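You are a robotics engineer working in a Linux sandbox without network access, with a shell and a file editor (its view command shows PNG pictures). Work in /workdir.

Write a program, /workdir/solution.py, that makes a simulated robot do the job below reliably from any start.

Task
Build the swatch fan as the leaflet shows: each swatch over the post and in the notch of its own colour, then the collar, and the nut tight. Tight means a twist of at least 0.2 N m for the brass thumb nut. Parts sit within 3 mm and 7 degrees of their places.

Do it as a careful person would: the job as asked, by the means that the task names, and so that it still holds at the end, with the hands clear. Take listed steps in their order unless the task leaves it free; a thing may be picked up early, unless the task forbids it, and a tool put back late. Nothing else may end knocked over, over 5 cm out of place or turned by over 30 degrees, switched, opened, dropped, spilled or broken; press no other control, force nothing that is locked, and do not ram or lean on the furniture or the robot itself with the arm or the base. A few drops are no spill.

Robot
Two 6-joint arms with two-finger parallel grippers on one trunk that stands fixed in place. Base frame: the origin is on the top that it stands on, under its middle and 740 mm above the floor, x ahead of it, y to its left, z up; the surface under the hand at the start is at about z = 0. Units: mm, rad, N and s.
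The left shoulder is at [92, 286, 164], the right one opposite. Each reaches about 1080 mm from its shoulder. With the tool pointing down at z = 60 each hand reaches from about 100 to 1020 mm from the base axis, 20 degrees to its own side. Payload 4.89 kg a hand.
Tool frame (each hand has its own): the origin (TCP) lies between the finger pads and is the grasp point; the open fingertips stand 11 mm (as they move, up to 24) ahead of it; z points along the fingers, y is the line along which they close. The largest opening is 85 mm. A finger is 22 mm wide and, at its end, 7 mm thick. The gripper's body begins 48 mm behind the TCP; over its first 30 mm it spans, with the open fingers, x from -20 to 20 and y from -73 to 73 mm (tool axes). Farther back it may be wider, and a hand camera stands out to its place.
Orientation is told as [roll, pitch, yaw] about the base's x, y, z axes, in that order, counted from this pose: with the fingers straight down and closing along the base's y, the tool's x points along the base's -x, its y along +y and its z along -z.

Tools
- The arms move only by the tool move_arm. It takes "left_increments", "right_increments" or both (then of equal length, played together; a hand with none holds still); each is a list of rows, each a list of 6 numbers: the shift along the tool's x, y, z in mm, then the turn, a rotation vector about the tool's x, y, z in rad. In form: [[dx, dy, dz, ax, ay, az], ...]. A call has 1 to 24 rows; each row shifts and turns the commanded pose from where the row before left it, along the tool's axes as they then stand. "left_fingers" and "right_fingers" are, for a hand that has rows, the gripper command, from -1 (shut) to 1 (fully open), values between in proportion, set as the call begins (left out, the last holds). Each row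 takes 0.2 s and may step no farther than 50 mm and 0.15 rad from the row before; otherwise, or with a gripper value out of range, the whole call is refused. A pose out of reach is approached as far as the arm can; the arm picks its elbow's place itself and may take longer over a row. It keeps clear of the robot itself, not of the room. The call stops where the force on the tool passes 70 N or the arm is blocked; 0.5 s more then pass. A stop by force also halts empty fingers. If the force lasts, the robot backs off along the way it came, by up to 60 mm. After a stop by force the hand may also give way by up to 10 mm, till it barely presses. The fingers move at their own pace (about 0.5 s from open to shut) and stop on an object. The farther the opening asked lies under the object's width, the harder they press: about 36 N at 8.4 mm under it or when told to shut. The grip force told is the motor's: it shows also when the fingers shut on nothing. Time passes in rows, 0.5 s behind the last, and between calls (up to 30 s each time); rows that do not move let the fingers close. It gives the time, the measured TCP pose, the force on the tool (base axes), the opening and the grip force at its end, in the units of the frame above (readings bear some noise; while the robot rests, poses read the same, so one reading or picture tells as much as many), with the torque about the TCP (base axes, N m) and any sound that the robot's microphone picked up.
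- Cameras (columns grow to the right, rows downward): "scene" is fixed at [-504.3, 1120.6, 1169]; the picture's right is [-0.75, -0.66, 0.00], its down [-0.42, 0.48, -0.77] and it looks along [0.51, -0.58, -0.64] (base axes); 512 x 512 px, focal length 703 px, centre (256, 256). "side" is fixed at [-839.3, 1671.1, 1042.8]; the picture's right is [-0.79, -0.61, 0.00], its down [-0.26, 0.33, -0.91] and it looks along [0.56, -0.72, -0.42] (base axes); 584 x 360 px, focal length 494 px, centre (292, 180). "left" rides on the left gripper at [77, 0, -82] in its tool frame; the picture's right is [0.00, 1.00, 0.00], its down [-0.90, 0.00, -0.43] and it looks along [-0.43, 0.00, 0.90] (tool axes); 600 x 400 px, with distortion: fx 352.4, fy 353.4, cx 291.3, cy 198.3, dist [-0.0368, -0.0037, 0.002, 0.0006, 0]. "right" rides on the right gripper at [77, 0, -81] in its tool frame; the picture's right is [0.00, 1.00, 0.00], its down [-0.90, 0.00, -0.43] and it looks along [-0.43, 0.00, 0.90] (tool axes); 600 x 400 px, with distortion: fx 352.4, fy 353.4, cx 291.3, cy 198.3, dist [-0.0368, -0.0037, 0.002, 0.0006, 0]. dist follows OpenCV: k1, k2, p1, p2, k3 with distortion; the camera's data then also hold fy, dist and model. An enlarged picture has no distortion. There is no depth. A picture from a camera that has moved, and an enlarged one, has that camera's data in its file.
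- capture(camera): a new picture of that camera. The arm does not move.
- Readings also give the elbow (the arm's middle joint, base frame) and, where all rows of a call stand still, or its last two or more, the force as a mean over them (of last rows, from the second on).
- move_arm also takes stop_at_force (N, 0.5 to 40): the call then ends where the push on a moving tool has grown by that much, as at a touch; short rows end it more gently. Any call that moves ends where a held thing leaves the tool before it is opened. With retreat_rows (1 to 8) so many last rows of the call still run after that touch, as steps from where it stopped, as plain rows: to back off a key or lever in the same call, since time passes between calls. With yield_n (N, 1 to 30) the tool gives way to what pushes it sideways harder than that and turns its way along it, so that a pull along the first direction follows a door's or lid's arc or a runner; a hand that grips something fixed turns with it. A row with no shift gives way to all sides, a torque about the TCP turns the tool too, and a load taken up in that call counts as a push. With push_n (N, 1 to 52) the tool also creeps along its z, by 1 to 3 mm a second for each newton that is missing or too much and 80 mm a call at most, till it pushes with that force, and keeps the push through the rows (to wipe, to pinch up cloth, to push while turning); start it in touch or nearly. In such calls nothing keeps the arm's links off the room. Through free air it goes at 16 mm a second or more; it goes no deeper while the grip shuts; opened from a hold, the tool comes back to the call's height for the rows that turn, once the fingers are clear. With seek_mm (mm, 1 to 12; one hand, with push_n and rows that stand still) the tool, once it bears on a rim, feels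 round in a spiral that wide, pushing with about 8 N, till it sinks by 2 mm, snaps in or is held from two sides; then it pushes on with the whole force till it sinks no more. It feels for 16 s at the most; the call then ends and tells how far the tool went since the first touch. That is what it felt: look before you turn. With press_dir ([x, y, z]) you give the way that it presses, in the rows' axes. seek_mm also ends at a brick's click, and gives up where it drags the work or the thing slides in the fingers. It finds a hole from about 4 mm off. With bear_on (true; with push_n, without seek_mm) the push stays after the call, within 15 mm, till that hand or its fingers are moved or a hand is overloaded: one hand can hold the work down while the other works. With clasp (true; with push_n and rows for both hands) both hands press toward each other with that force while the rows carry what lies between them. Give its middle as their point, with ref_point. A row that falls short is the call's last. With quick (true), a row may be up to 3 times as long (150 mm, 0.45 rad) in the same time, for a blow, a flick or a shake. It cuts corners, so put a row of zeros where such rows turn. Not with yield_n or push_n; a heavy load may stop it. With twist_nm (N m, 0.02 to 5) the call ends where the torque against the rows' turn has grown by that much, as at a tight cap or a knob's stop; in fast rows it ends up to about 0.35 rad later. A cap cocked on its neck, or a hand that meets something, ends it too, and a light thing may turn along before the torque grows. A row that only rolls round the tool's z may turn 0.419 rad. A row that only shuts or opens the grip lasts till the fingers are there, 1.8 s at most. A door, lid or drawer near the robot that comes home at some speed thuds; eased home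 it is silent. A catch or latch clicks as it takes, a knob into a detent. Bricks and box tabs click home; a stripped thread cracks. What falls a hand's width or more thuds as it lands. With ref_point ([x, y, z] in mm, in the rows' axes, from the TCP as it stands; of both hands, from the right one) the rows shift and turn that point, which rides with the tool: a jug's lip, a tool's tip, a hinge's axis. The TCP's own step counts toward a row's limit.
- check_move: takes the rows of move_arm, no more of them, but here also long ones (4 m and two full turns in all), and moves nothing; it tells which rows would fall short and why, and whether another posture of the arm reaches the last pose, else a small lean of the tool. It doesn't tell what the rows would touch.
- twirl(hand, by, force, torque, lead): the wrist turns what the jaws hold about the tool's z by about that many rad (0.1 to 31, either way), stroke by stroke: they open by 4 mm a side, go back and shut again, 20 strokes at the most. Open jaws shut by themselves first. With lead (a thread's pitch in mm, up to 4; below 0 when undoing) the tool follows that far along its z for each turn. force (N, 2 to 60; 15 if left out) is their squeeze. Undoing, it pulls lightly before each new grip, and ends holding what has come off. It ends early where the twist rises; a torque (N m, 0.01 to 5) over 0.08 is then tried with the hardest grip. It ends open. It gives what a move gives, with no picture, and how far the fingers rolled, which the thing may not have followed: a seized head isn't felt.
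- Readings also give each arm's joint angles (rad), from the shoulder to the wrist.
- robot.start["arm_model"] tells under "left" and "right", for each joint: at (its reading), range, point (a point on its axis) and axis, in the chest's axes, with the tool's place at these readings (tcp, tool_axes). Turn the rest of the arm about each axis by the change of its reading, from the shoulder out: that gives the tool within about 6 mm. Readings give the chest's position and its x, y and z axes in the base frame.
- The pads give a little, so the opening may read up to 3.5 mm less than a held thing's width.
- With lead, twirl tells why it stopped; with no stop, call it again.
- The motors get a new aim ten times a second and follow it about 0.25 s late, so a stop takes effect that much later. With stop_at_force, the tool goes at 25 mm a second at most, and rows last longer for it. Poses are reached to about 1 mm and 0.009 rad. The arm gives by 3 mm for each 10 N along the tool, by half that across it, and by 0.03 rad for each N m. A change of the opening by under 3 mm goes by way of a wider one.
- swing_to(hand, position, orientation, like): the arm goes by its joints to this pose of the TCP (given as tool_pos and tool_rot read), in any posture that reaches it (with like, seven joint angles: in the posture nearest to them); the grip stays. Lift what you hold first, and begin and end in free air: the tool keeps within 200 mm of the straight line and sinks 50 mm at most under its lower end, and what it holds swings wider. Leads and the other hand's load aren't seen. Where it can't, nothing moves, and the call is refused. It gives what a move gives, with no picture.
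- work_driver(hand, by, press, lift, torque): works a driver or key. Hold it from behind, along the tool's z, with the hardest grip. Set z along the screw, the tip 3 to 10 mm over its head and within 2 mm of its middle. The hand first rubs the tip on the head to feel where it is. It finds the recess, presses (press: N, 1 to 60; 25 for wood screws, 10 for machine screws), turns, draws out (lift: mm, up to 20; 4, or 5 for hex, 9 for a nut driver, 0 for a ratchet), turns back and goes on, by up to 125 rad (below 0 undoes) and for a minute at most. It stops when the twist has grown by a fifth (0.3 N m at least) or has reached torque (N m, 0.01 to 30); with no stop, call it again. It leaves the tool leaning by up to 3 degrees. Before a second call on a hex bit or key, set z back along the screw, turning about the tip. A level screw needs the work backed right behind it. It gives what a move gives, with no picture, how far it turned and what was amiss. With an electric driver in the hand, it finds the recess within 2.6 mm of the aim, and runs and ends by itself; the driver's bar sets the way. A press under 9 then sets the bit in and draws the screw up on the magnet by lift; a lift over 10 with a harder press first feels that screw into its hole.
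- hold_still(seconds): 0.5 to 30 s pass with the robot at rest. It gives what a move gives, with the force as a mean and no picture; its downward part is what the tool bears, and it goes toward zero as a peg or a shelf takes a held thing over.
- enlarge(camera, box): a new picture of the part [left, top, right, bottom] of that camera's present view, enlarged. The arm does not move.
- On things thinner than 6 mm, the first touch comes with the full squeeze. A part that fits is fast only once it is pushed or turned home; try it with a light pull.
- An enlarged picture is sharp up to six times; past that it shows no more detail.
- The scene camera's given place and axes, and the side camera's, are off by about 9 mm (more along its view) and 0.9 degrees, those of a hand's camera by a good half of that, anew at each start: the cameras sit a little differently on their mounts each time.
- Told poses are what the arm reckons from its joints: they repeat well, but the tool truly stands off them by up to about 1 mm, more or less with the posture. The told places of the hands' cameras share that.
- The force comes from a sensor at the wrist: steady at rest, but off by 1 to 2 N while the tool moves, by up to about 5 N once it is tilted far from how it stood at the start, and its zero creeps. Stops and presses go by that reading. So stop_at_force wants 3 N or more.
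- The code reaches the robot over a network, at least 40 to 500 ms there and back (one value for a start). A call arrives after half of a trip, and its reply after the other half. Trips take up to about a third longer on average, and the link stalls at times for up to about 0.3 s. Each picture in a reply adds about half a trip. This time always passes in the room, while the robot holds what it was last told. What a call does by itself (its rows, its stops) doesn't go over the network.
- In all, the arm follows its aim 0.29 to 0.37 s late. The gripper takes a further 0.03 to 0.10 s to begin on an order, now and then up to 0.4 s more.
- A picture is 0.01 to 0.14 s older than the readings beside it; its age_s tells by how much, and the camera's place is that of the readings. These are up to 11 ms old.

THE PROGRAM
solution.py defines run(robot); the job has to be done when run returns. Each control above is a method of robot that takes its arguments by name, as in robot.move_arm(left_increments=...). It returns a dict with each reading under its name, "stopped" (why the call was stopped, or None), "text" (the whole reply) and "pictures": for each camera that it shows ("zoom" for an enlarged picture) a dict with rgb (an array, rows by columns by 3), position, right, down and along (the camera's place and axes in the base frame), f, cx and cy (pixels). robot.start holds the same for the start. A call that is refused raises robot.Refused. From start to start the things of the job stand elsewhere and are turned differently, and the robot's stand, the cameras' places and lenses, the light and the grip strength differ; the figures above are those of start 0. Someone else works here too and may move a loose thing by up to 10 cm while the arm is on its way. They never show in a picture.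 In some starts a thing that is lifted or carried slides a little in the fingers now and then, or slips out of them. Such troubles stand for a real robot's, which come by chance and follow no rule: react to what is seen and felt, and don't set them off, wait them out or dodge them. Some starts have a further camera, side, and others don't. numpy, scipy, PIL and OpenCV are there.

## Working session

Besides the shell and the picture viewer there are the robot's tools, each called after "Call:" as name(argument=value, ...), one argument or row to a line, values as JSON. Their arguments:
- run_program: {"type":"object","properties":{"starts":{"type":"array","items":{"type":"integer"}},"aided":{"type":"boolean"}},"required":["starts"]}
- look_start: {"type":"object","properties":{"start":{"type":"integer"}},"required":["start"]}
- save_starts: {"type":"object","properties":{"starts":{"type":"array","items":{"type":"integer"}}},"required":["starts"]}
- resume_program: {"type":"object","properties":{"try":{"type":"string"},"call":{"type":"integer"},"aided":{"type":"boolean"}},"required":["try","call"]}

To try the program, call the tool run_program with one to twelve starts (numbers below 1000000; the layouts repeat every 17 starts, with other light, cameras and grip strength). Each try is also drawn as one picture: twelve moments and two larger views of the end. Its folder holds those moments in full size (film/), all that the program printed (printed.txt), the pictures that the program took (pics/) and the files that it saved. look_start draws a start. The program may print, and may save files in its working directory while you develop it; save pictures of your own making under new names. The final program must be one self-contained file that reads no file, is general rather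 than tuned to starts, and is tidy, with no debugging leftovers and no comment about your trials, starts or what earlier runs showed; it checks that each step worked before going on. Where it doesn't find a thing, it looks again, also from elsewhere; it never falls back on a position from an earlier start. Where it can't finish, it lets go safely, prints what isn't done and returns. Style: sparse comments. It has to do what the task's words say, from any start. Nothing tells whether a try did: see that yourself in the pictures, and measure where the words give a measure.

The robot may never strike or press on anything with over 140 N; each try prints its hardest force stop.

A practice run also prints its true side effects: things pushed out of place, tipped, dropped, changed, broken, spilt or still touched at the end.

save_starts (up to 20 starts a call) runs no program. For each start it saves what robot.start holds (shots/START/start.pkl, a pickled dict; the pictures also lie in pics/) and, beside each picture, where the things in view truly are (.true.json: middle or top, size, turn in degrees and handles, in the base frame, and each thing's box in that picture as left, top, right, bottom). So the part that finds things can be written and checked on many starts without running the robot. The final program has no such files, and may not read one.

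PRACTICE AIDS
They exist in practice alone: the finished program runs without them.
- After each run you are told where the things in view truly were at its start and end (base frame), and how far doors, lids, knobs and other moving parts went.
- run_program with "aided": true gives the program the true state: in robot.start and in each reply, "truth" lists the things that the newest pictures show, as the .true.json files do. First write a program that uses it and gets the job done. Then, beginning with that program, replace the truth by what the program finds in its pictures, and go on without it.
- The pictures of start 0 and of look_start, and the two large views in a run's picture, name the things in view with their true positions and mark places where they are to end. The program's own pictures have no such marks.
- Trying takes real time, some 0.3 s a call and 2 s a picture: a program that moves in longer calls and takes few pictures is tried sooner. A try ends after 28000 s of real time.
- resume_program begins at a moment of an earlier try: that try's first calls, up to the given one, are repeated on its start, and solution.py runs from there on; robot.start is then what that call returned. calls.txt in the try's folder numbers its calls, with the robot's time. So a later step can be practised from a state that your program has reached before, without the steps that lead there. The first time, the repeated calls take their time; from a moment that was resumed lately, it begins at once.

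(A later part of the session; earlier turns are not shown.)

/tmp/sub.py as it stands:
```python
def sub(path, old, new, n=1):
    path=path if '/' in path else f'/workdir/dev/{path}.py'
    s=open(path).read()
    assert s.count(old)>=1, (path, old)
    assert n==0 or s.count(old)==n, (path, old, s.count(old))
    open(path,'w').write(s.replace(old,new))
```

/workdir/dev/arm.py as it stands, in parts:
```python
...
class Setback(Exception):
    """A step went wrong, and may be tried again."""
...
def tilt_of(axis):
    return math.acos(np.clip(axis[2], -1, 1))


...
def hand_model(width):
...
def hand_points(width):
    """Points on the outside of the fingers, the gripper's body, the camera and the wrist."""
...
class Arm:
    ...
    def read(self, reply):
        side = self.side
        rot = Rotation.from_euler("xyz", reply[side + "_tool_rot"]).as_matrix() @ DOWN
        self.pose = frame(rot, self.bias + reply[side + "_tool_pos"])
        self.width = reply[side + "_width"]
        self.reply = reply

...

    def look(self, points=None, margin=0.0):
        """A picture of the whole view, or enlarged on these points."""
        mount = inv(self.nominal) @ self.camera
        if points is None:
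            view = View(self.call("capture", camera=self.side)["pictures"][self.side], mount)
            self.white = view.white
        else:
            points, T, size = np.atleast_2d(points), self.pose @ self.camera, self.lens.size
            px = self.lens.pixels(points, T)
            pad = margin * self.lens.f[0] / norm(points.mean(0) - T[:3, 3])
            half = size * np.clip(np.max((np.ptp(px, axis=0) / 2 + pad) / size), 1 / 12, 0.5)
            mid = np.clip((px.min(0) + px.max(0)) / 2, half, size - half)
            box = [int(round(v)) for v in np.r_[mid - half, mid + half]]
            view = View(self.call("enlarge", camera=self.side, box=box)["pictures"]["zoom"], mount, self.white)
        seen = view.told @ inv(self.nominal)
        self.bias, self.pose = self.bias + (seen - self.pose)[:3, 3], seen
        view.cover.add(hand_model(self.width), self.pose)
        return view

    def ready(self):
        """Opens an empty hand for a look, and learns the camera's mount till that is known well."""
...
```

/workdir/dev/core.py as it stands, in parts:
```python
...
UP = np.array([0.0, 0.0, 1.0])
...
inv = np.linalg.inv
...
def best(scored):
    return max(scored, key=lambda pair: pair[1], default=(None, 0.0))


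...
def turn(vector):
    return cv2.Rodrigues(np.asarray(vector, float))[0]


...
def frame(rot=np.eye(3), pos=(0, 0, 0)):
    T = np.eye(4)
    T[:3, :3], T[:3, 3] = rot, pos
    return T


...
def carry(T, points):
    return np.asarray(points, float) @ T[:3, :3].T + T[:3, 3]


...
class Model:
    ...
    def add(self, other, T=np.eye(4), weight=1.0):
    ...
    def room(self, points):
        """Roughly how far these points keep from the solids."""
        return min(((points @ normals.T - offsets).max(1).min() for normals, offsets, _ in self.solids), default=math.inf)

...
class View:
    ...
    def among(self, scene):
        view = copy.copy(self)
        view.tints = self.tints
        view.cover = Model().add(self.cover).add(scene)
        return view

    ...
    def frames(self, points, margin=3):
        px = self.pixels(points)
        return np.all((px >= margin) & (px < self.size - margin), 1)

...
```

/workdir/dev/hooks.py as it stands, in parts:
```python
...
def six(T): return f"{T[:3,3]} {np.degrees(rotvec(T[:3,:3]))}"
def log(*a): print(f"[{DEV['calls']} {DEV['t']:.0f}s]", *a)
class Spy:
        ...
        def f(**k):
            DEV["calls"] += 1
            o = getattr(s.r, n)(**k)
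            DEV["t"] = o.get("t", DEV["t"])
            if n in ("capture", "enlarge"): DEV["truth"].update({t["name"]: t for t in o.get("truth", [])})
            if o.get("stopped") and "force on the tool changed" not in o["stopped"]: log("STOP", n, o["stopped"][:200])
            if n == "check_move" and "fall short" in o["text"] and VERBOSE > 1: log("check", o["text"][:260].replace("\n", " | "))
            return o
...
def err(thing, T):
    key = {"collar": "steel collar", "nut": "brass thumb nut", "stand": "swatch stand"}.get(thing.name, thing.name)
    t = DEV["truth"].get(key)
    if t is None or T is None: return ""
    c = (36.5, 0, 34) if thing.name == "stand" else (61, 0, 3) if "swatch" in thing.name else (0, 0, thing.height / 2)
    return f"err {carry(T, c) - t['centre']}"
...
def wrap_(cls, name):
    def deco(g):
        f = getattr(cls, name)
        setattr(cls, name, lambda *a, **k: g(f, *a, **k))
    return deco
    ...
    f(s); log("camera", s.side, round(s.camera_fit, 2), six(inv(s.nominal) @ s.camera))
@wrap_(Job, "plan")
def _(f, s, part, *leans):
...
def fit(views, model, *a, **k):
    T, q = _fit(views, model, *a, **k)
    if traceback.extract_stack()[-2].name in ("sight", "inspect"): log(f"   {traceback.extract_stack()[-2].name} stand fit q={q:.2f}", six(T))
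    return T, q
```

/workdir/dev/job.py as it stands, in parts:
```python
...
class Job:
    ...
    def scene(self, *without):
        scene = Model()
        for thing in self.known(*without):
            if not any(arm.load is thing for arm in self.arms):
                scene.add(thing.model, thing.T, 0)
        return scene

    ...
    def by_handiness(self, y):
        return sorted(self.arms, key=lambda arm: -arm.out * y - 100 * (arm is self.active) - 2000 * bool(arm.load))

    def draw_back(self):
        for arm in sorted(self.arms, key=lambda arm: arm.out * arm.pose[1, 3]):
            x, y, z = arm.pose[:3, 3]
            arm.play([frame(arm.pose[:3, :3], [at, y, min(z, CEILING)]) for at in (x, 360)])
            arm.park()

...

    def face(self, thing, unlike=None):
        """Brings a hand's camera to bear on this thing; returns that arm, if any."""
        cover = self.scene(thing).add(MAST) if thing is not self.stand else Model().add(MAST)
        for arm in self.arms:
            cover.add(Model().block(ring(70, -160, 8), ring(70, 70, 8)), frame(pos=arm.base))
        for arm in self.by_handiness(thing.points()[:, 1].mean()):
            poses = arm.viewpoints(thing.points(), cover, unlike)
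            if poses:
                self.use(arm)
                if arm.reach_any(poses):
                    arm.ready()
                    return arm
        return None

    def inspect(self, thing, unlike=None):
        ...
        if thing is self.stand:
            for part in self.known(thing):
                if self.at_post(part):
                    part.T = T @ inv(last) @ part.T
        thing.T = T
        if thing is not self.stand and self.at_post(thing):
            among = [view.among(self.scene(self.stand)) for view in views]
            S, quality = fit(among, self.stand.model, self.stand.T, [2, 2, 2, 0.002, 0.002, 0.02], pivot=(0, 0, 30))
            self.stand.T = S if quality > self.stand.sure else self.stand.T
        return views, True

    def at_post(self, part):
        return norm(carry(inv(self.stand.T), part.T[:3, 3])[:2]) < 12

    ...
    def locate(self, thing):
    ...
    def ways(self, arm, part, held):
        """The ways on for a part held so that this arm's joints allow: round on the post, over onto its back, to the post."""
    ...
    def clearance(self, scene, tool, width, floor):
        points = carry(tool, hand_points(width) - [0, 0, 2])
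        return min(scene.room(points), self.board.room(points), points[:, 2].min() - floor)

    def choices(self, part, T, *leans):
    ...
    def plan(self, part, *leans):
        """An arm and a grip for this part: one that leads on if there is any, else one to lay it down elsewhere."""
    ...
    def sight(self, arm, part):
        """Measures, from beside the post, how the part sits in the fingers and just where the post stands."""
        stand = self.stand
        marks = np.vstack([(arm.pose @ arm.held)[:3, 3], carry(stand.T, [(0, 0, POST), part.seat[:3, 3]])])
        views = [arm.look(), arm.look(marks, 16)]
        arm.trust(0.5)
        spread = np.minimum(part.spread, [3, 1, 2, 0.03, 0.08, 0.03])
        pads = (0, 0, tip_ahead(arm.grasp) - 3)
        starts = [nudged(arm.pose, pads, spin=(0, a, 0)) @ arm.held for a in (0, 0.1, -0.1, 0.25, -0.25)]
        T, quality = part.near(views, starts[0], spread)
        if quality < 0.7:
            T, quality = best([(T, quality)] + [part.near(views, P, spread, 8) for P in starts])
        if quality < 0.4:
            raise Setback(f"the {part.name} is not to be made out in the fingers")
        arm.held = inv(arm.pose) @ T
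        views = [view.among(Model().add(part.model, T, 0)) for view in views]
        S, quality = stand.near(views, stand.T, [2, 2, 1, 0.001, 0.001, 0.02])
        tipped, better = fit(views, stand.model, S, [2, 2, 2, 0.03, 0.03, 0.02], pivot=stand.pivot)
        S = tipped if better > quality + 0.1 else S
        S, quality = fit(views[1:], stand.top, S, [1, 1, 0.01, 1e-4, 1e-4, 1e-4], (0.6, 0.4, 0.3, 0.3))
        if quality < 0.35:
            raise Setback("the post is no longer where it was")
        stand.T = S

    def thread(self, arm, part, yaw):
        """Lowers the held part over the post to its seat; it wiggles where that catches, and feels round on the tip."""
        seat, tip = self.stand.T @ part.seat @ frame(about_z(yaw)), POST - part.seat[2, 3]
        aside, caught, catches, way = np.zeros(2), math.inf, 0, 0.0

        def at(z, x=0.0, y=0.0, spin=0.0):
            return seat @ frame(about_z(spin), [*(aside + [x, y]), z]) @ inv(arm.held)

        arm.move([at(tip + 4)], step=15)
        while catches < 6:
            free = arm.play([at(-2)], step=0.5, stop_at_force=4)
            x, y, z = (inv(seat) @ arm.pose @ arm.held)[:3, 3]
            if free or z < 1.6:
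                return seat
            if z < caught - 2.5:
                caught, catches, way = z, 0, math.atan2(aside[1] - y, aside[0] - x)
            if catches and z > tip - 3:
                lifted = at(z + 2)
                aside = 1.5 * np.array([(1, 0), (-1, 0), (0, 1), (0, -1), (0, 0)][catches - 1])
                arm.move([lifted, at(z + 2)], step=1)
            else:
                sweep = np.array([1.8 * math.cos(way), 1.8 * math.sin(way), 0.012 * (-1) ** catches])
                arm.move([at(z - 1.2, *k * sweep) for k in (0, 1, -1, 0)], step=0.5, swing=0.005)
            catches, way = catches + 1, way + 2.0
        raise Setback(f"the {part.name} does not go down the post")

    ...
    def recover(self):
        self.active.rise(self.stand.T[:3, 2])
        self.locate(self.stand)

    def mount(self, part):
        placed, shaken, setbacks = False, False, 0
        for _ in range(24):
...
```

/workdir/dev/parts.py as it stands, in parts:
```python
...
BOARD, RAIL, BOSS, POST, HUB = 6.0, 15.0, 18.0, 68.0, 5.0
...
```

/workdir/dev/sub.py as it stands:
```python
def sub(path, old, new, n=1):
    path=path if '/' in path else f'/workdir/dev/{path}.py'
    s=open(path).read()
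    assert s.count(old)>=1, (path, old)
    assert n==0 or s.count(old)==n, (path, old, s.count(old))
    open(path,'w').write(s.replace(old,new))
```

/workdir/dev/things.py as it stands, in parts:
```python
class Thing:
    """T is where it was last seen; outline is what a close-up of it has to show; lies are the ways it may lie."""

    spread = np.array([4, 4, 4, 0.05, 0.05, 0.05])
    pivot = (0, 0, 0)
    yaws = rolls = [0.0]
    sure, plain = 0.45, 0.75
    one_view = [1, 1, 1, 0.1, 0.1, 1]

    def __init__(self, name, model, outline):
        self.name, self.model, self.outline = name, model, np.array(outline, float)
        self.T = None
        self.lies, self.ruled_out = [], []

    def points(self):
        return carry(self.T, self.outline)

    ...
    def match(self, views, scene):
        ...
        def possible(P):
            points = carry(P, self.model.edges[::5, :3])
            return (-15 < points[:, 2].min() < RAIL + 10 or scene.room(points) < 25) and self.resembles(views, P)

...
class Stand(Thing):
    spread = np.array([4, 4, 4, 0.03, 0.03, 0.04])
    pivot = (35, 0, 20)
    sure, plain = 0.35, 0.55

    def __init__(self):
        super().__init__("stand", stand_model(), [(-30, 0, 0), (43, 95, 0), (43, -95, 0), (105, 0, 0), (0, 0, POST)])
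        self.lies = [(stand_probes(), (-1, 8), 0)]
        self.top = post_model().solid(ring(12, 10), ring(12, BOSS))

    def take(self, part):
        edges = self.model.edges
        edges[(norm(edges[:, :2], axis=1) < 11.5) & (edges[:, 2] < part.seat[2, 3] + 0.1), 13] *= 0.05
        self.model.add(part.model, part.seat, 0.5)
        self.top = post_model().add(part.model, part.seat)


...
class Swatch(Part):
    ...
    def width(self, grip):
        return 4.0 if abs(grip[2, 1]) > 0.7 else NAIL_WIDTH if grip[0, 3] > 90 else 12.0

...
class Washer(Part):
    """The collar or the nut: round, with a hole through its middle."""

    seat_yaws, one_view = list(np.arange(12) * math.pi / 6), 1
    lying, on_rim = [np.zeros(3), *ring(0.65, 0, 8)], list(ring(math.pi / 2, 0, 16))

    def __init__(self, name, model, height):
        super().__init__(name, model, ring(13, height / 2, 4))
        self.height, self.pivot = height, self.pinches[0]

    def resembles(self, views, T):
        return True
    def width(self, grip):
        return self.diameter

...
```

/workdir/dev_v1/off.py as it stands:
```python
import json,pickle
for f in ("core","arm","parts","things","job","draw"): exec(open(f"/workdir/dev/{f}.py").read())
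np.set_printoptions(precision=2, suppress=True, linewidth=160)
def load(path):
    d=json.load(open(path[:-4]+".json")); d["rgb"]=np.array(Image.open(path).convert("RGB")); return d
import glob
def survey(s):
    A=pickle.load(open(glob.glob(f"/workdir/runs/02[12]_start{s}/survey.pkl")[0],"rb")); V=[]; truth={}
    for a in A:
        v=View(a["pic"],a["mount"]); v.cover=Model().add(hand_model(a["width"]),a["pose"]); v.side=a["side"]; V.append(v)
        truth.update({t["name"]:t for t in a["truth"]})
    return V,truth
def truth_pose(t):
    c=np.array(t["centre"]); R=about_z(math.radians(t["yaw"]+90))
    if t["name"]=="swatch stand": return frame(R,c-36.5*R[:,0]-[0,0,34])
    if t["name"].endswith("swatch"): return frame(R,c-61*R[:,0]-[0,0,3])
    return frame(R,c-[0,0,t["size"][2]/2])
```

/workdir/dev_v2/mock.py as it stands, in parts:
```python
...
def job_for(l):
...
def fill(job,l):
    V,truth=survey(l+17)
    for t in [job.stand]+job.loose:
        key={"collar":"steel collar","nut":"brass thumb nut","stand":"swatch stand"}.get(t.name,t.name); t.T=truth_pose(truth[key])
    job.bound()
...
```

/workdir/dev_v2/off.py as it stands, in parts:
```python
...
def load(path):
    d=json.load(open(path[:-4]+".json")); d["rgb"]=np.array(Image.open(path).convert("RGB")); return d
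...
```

View /tmp/s.jpg

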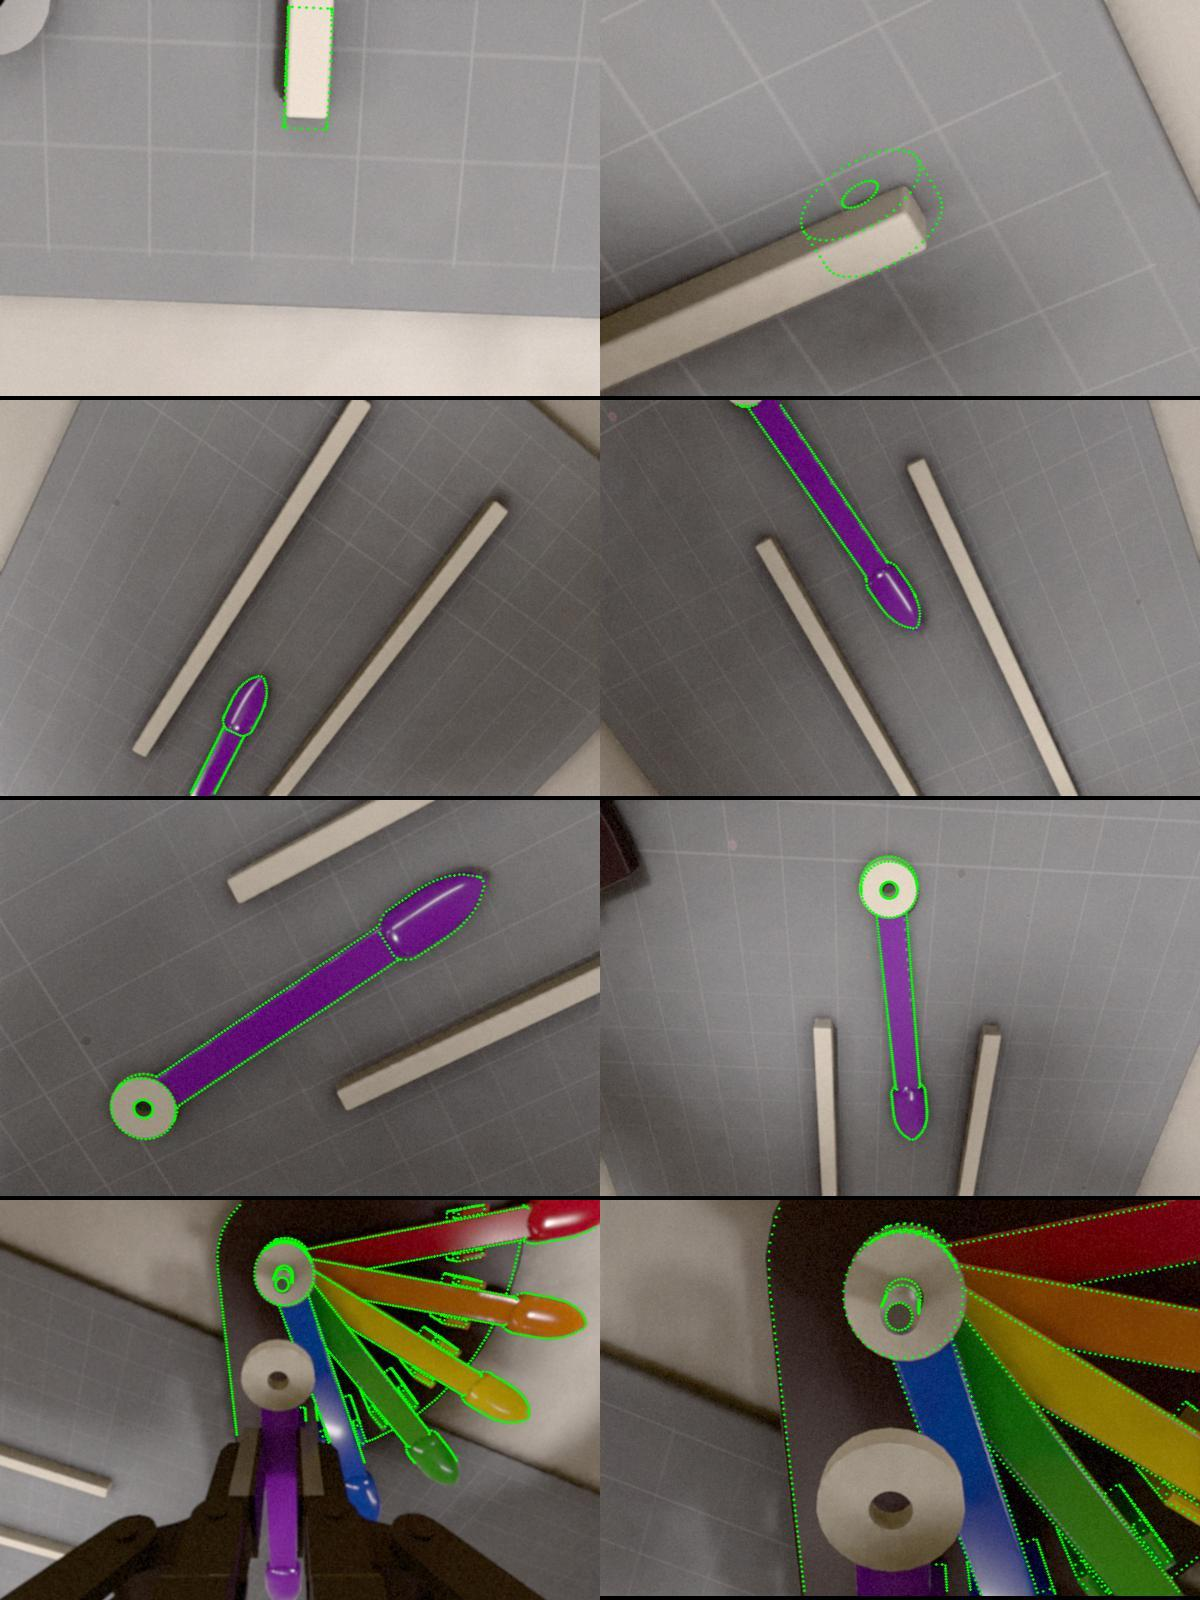

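```bash
cd /workdir && grep -h "match \(collar\|nut\) x2" runs/039_*/log.txt runs/045_*/log.txt | awk '{print $5,$7}' | sort | tr '\n' ' '; echo; grep -h "match stand x2" runs/045_*/log.txt | awk '{print $7}' | sort | tr '\n' ' '; echo; grep -h "swatch x2" runs/045_*/log.txt | awk '{print $8}' | sort | tr '\n' ' '; echo; grep -h "sight stand fit" runs/045_start{51,52,55,57}/log.txt | awk 'NR%2==0{print $6}' | sort | tr '\n' ' '
```

```text
collar q=0.38 collar q=0.47 collar q=0.51 collar q=0.55 collar q=0.55 collar q=0.58 collar q=0.59 collar q=0.66 collar q=0.66 collar q=0.73 collar q=0.74 collar q=0.76 collar q=0.76 collar q=0.77 collar q=0.78 collar q=0.79 collar q=0.81 collar q=0.84 collar q=0.85 collar q=0.90 collar q=0.92 collar q=0.93 collar q=0.93 collar q=0.94 collar q=0.96 nut q=0.61 nut q=0.62 nut q=0.66 nut q=0.67 nut q=0.68 nut q=0.74 nut q=0.78 nut q=0.82 nut q=0.84 nut q=0.87 nut q=0.91 nut q=0.92 nut q=0.93 nut q=0.94 nut q=0.94 nut q=0.95 nut q=0.95 nut q=0.95 nut q=0.95 nut q=0.96 nut q=0.96 nut q=0.97 nut q=0.97 nut q=0.97 nut q=0.97 nut q=0.97 nut q=0.98 
q=0.27 q=0.28 q=0.29 q=0.29 q=0.29 q=0.30 q=0.31 q=0.31 q=0.32 q=0.32 q=0.33 q=0.33 q=0.33 q=0.33 q=0.34 q=0.34 q=0.34 q=0.34 q=0.34 q=0.34 q=0.35 q=0.36 q=0.36 q=0.36 q=0.36 q=0.37 q=0.37 q=0.37 q=0.37 q=0.37 q=0.37 q=0.37 q=0.37 q=0.37 q=0.38 q=0.38 q=0.38 q=0.39 q=0.40 q=0.41 q=0.42 q=0.43 q=0.43 q=0.47 q=0.47 q=0.49 q=0.50 q=0.51 q=0.52 q=0.52 q=0.53 q=0.55 q=0.56 q=0.60 q=0.60 q=0.71 q=0.71 q=0.77 q=0.78 
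q=0.51 q=0.51 q=0.54 q=0.54 q=0.55 q=0.57 q=0.60 q=0.60 q=0.62 q=0.63 q=0.63 q=0.65 q=0.65 q=0.65 q=0.65 q=0.65 q=0.66 q=0.67 q=0.67 q=0.67 q=0.67 q=0.67 q=0.68 q=0.68 q=0.68 q=0.69 q=0.69 q=0.69 q=0.70 q=0.70 q=0.71 q=0.71 q=0.71 q=0.71 q=0.72 q=0.72 q=0.73 q=0.73 q=0.73 q=0.74 q=0.75 q=0.75 q=0.76 q=0.76 q=0.76 q=0.76 q=0.76 q=0.76 q=0.76 q=0.77 q=0.78 q=0.79 q=0.79 q=0.82 q=0.82 q=0.82 q=0.83 q=0.83 q=0.84 q=0.84 q=0.84 q=0.84 q=0.85 q=0.85 q=0.85 q=0.86 q=0.86 q=0.87 q=0.87 q=0.88 q=0.89 q=0.91 q=0.91 q=0.92 q=0.92 q=0.93 q=0.94 q=0.96 q=0.96 q=0.97 q=0.98 q=0.98 
q=0.47 q=0.48 q=0.49 q=0.49 q=0.50 q=0.54 q=0.55 q=0.55 q=0.55 q=0.55 q=0.59 q=0.62 q=0.62 q=0.62 q=0.63 q=0.65 q=0.66 q=0.66 q=0.66 q=0.68 q=0.69 q=0.69 q=0.70 q=0.70 q=0.71 q=0.71 q=0.72 q=0.73 q=0.74 q=0.74 q=0.77 q=0.77 q=0.81 q=0.83 
```

```bash
cd /workdir && python3 - <<'EOF'
exec(open('dev/sub.py').read())
# A: swept clearance
sub('job','''        points = carry(tool, hand_points(width) - [0, 0, 2])
        return min(scene.room(points), self.board.room(points), points[:, 2].min() - floor)
''','''        swept = [carry(tool, hand_points(width) - [0, 0, back]) for back in range(2, 20, 3)]
        return min(scene.room(np.vstack(swept)) - 1, self.board.room(swept[0]), swept[0][:, 2].min() - floor)
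''')
# B: align
sub('arm','''    def look(self, points=None, margin=0.0):
''','''    def look(self, points=None, margin=0.0, at_load=False):
''')
sub('arm','''        view.cover.add(hand_model(self.width), self.pose)
''','''        view.cover.add(hand_model(self.width), self.pose)
        if self.load and not at_load:
            view.cover.add(self.load.model, self.pose @ self.held, 0)
''')
s=open('dev/arm.py').read()
s+='''
    def align(self, views, thing):
        """The fingers leave the camera's pitch a little open; two views of one thing settle it."""
        tools = [view.T @ inv(self.camera) for view in views]

        def seen(pitch):
            for view, tool in zip(views, tools):
                view.T = tool @ frame(turn([0, pitch, 0])) @ self.camera
            return fit(views, thing.model, thing.T, thing.spread, pivot=thing.pivot, slack=0.1)

        pitches = np.linspace(-0.018, 0.018, 13)
        pitch = np.average(pitches, weights=[math.exp(30 * seen(pitch)[1]) for pitch in pitches])
        T, quality = seen(pitch)
        if quality > thing.sure:
            thing.T, self.camera = T, frame(turn([0, pitch, 0])) @ self.camera
'''
open('dev/arm.py','w').write(s)
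sub('job','''    def face(self, thing, unlike=None):
        """Brings a hand's camera to bear on this thing; returns that arm, if any."""''','''    def face(self, thing, unlike=None, only=None):
        """Brings a hand's camera to bear on this thing; returns that arm, if any."""''')
sub('job','''        for arm in self.by_handiness(thing.points()[:, 1].mean()):
            poses = arm.viewpoints''','''        for arm in [only] if only else self.by_handiness(thing.points()[:, 1].mean()):
            poses = arm.viewpoints''')
sub('job','''    def at_post(self, part):''','''    def align(self, arm):
        views = []
        while len(views) < 2 and self.face(self.stand, views[0] if views else None, arm):
            views.append(arm.look(self.stand.points(), 25).among(self.scene(self.stand)))
        if len(views) == 2:
            arm.align(views, self.stand)

    def at_post(self, part):''')
sub('job','''        self.locate(self.stand)
        for part in self.swatches + [self.collar]:''','''        self.locate(self.stand)
        for arm in sorted(self.arms, key=lambda arm: arm is not self.active):
            self.align(arm)
        for part in self.swatches + [self.collar]:''')
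sub('job','''            self.stand.T = S if quality > self.stand.sure else self.stand.T
        return views, True
''','''            self.stand.T = S if quality > self.stand.sure else self.stand.T
        return views, views[-1].frames(thing.points()).all()
''')
sub('job',"views = [arm.look(), arm.look(marks, 16)]","views = [arm.look(at_load=True), arm.look(marks, 16, at_load=True)]")
# E
sub('job','''        S = tipped if better > quality + 0.1 else S
        S, quality = fit(views[1:], stand.top, S, [1, 1, 0.01, 1e-4, 1e-4, 1e-4], (0.6, 0.4, 0.3, 0.3))
        if quality < 0.35:
            raise Setback("the post is no longer where it was")
        stand.T = S
''','''        S, quality = best([(S, quality), (tipped, better - 0.1)])
        top, sharp = fit(views[1:], stand.top, S, [1, 1, 0.01, 1e-4, 1e-4, 1e-4], (0.6, 0.4, 0.3, 0.3))
        if max(quality, sharp) < 0.35:
            raise Setback("the post is no longer where it was")
        stand.T = top if sharp > 0.35 else S
''')
# C
sub('job',"            if free or z < 1.6:\n","            if free or z < (min(4.5, tip - 4) if catches > 1 else 1.6):\n")
sub('job',"if catches and z > tip - 3:","if catches and z > tip - 4:")
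# F
sub('things',"sure, plain = 0.45, 0.75\n","sure, plain, deepest = 0.45, 0.75, -15\n")
sub('things',"return (-15 < points[:, 2].min() < RAIL + 10 or","return (self.deepest < points[:, 2].min() < RAIL + 10 or")
sub('things',"sure, plain = 0.35, 0.55","sure, plain = 0.3, 0.55")
sub('things',"seat_yaws, one_view = list(np.arange(12) * math.pi / 6), 1","seat_yaws, one_view, deepest = list(np.arange(12) * math.pi / 6), 1, -5")
s=open('dev/hooks.py').read()
s=s.replace('''@wrap_(Job, "plan")''','''@wrap_(Arm, "align")
def _(f, s, views, thing):
    old = s.camera; f(s, views, thing); log("align", s.side, six(s.camera @ inv(old)), six(thing.T), err(thing, thing.T))
@wrap_(Job, "plan")''')
open('dev/hooks.py','w').write(s)
EOF
python3 dev/mk.py -d && cat dev/mock.py | head -40 && timeout 500 python3 dev/mock2.py 2>&1 | grep -v "^    "; cat dev/resume.py
```

```text
1731 lines
exec(open('/workdir/dev/off.py').read())
class Fake:
    class Refused(Exception): pass
    def __init__(s, start): s.start=start
    def check_move(s, **k): return dict(text="")
def job_for(l):
    job=Job(Fake(pickle.load(open(f'/workdir/shots/{l}/start.pkl','rb'))))
    def play(a):
        def f(poses,*x,**k):
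            if poses: a.aim=a.pose=poses[-1]
            return True
        return f
    for a in job.arms: a.play=play(a); a.ready=lambda:None; a.look=(lambda a:lambda *x:(a.side[0],a.aim[:3,3].round().tolist()))(a)
    return job
def fill(job,l):
    V,truth=survey(l+17)
    for t in [job.stand]+job.loose:
        key={"collar":"steel collar","nut":"brass thumb nut","stand":"swatch stand"}.get(t.name,t.name); t.T=truth_pose(truth[key])
    job.bound()
if __name__=="__main__":
  for l in range(17):
    job=job_for(l); job.draw_back()
    print(l,[a.aim[:3,3].round().tolist() for a in job.arms],job.look_over(-200),job.look_over(200))
    fill(job,l)
    low,high=job.span
    print("   ",[(round(a.room),round(a.front)) for a in job.arms],[len(job.look_over(y,ac)) for ac,ys in ((0,[low+130,high-130]),(1,[(low+high)/2,low+50,high-50])) for y in ys])
    out=[]
    for t in [job.stand]+job.loose:
        try:
            a=job.face(t); v=type("V",(),{})(); v.eye=(a.aim@a.camera)[:3,3]; b=job.face(t,v); m=t.points().mean(0)
            o=f"{a.side[0]}{b.side[0]}{math.degrees(math.acos(unit(v.eye-m)@unit((b.aim@b.camera)[:3,3]-m))):.0f}"
        except Setback as e: o="NOVIEW"
        if t is not job.stand:
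            try:
                a,g=job.plan(t,t.grips()); o+=f" {a.side[0]}{g[0,3]:.0f}{'f' if g[0,0]>0 and t in job.swatches else ''}{'' if job.seat_yaws(a,t,inv(g)) else ' RELAY'}{' lean' if abs(g[2,2])<.99 else ''}"
            except Setback as e: o+=" NOPLAN"
        out.append(o)
    print("   ",out)
0 ['r30', 'l30', 'r30', 'l30', 'r30', 'l30', 'l0', 'l0'] 3.5s
1 ['r30', 'l30', 'r30', 'l30', 'r30', 'l30f', 'l0', 'l0'] 3.2s
2 ['r30', 'r30', 'r30f', 'r30', 'r30', 'r30', 'r0', 'r0'] 4.2s
3 ['r30', 'l30', 'r30', 'l30', 'r30', 'l30', 'l0', 'r0'] 3.7s
4 ['r30', 'r30', 'r30', 'l30', 'r30', 'r30', 'r0', 'r0'] 3.2s
5 ['r30', 'l30', 'r30', 'l30', 'r30', 'l30', 'l0', 'l0'] 4.6s
6 ['r30', 'l30', 'r30', 'l30', 'r30', 'l30', 'l0', 'l0'] 4.1s
7 ['l30', 'l30', 'l30', 'l30', 'l30', 'l30', 'l0', 'l0'] 4.4s
8 ['r30', 'l30', 'r30', 'l30', 'r30', 'l30', 'l0', 'r0'] 4.2s
9 ['r30', 'r30', 'r30', 'l30', 'r30', 'r30', 'r0', 'r0'] 3.2s
10 ['r30', 'l30', 'r30', 'l30', 'r30', 'l30', 'l0', 'l0'] 3.5s
11 ['r30', 'l30', 'r30', 'l30', 'r30', 'l30', 'l0', 'r0'] 3.6s
12 ['r30', 'l30', 'r30', 'l30', 'r30', 'l30', 'l0', 'r0'] 4.7s
13 ['r30', 'r30', 'r30', 'l30', 'r30', 'r30', 'r0', 'r0'] 3.4s
14 ['r30', 'l30', 'l30', 'l30', 'l30', 'l30', 'l6 RELAY lean0.50', 'l0'] 3.6s
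15 ['r30', 'r30', 'r30', 'l30', 'r30', 'r30', 'l0', 'l0'] 4.3s
16 ['r30', 'l30', 'r30', 'l30', 'r30', 'r30f', 'l0', 'l0'] 3.7s


def restore(robot, state, start):
    """A Job as it was at a saved state of an earlier try."""
    S = pickle.load(open(state, "rb")); first = pickle.load(open(f"/workdir/shots/{start % 17}/start.pkl", "rb"))
    robot = Spy(robot); now = robot.r.start
    robot.start = {**first, **{k: v for k, v in now.items() if k not in ("pictures", "arm_model")}}
    job = Job(robot); DEV["calls"] = S["calls"]; DEV["n"] = 500
    for t in [job.stand] + job.loose: t.T = S["things"][t.name]
    for t in list(job.loose):
        if t.name not in S["loose"]: job.loose.remove(t); job.stand.take(t)
    job.span, job.homes, job.active = S["span"], S["homes"], job.arms[S["active"]]
    for h in job.homes: h[2, 3] = RAIL
    job.board = board_model(job.homes)
    for a, d, l in zip(job.arms, S["arms"], S["lens"]):
        a.__dict__.update(d); a.lens.__dict__.update(l); a.read(robot.start)
    return robot, job


def to_log():
    import builtins
    out, real = open("log.txt", "w"), builtins.print
    def quiet(*a, **k):
        real(*a, **k, file=out); out.flush()
        if not str(a[0]).startswith("["): real(f"[{DEV['calls']}]", *a, **k)
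    globals()["print"] = quiet
```

```bash
cd /workdir && cat > dev/mock3.py <<'EOF'
import sys,time
exec(open('/workdir/dev/mock.py').read().split('if __name__')[0])
for l in map(int,sys.argv[1:]) if sys.argv[1:] else range(17):
    job=job_for(l); job.draw_back(); fill(job,l); out=[]
    for a in job.arms: a.fingers=lambda w:None
    t0=time.process_time()
    for t in list(job.loose):
        try:
            a,g=job.plan(t); c=job.clearance(job.scene(t),t.T@g,t.width(g)+12,-50)
            lift=job.scene(t).room(np.vstack([carry(t.T,t.model.edges[::3,:3])+z*UP for z in range(0,70,2)]))
            out.append(f"{a.side[0]}{g[0,3]:.0f}{'f' if g[0,0]>0 and t in job.swatches else ''}{'' if any(job.ways(a,t,inv(g))) else ' RELAY'}{f' lean{tilt_of(-g[:3,2]):.2f}' if abs(g[2,2])<.99 else ''} c{job.scene(t).room(carry(t.T@g,hand_points(t.width(g)+12))):.0f} L{lift:.0f}")
        except Setback as e: out.append("NOPLAN")
        if t is not job.nut: job.loose.remove(t); job.stand.take(t)
    job.nut.T=job.stand.T@job.nut.seat; a,g=job.plan(job.nut,[0.0]); out.append(f"screw {a.side[0]} c{job.clearance(job.scene(job.nut),job.nut.T@g,37,0):.1f}")
    print(l,out,f"{time.process_time()-t0:.1f}s")
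EOF
timeout 500 python3 dev/mock3.py
```

```text
0 ['r30 c26 L38', 'l30 c26 L38', 'r30 c26 L38', 'l30 c54 L97', 'r30 c87 L101', 'l30 c25 L44', 'l0 c44 L79', 'l0 c122 L128', 'screw l c10.6'] 4.6s
1 ['r30 c25 L38', 'l30 c25 L38', 'r30 c26 L38', 'l30 c54 L97', 'r30 c79 L127', 'l30f c43 L68', 'l0 c27 L42', 'l0 c27 L88', 'screw l c10.6'] 4.7s
2 ['r30 c26 L38', 'r30 c26 L38', 'r30f c26 L38', 'r30 c38 L41', 'r30 c122 L112', 'r30 c42 L74', 'r0 c193 L250', 'r0 c81 L143', 'screw r c10.6'] 4.5s
3 ['r30 c25 L37', 'l30 c26 L38', 'r30 c26 L28', 'l30 c54 L97', 'r30 c58 L87', 'l30 c104 L104', 'l0 c114 L180', 'r0 c193 L202', 'screw r c10.6'] 4.6s
4 ['r30 c26 L38', 'r30 c26 L32', 'r30 c26 L38', 'l30 c54 L54', 'r30 c97 L99', 'r30 c38 L63', 'r0 c71 L106', 'r0 c28 L64', 'screw r c10.6'] 4.6s
5 ['r30 c26 L38', 'l30 c26 L38', 'r30 c26 L38', 'l30 c54 L97', 'r30 c153 L158', 'l42 c4 L12', 'l0 c11 L24', 'l0 c71 L80', 'screw l c10.6'] 4.5s
6 ['r30 c26 L38', 'l30 c26 L38', 'r30 c26 L38', 'l30 c38 L39', 'r30 c98 L147', 'l30 c56 L48', 'l0 c138 L181', 'l0 c42 L45', 'screw l c10.6'] 4.5s
7 ['l30 c26 L38', 'l30 c25 L38', 'l30 c26 L38', 'l30 c38 L44', 'l30 c84 L66', 'l30 c68 L120', 'l0 c142 L219', 'l0 c97 L168', 'screw l c10.6'] 5.4s
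8 ['r30 c26 L38', 'l30 c26 L38', 'r30 c26 L38', 'l30 c54 L47', 'r30 c136 L181', 'l30 c20 L37', 'l0 c146 L154', 'r0 c44 L53', 'screw r c10.6'] 5.9s
9 ['r30 c25 L33', 'r30 c25 L38', 'r30 c26 L38', 'l30 c54 L97', 'r30 c74 L91', 'r30 c94 L69', 'r0 c102 L172', 'r0 c88 L157', 'screw r c10.6'] 5.1s
10 ['r30 c26 L38', 'l30 c26 L38', 'r30 c26 L38', 'l30 c54 L97', 'r30 c84 L89', 'l30 c43 L99', 'l0 c66 L92', 'l0 c117 L140', 'screw l c10.6'] 4.6s
11 ['r30 c25 L38', 'l30 c25 L38', 'r30 c26 L38', 'l30 c54 L97', 'r30 c97 L108', 'l30 c41 L42', 'l0 c40 L66', 'r0 c79 L133', 'screw r c10.6'] 4.8s
12 ['r30 c26 L17', 'l30 c26 L38', 'r30 c26 L38', 'l30 c54 L97', 'r30 c62 L75', 'l30 c14 L47', 'l0 c68 L115', 'r0 c58 L66', 'screw r c10.6'] 4.7s
13 ['r30 c25 L38', 'r30 c26 L38', 'r30 c26 L38', 'l30 c54 L97', 'r30 c87 L123', 'r30 c46 L60', 'r0 c49 L58', 'r0 c106 L109', 'screw r c10.6'] 4.7s
14 ['r30 c26 L38', 'l30 c25 L38', 'l30 c25 L38', 'l30 c54 L85', 'l30 c98 L145', 'l30 c62 L47', 'l6 RELAY lean0.50 c45 L111', 'l0 c144 L225', 'screw l c10.6'] 4.5s
15 ['r30 c26 L38', 'r30 c26 L38', 'r30 c26 L19', 'l30 c40 L59', 'r30 c51 L57', 'r30 c121 L176', 'l0 c289 L321', 'l0 c91 L109', 'screw r c10.6'] 5.0s
16 ['r30 c26 L38', 'l30 c26 L38', 'r30 c26 L38', 'l30 c54 L82', 'r30 c97 L151', 'r30f c50 L54', 'l0 c190 L198', 'l0 c54 L76', 'screw l c10.6'] 4.7s
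```

```bash
cd /workdir; rm -rf dev_v3; cp -r dev dev_v3
```

```text
(no output)
```

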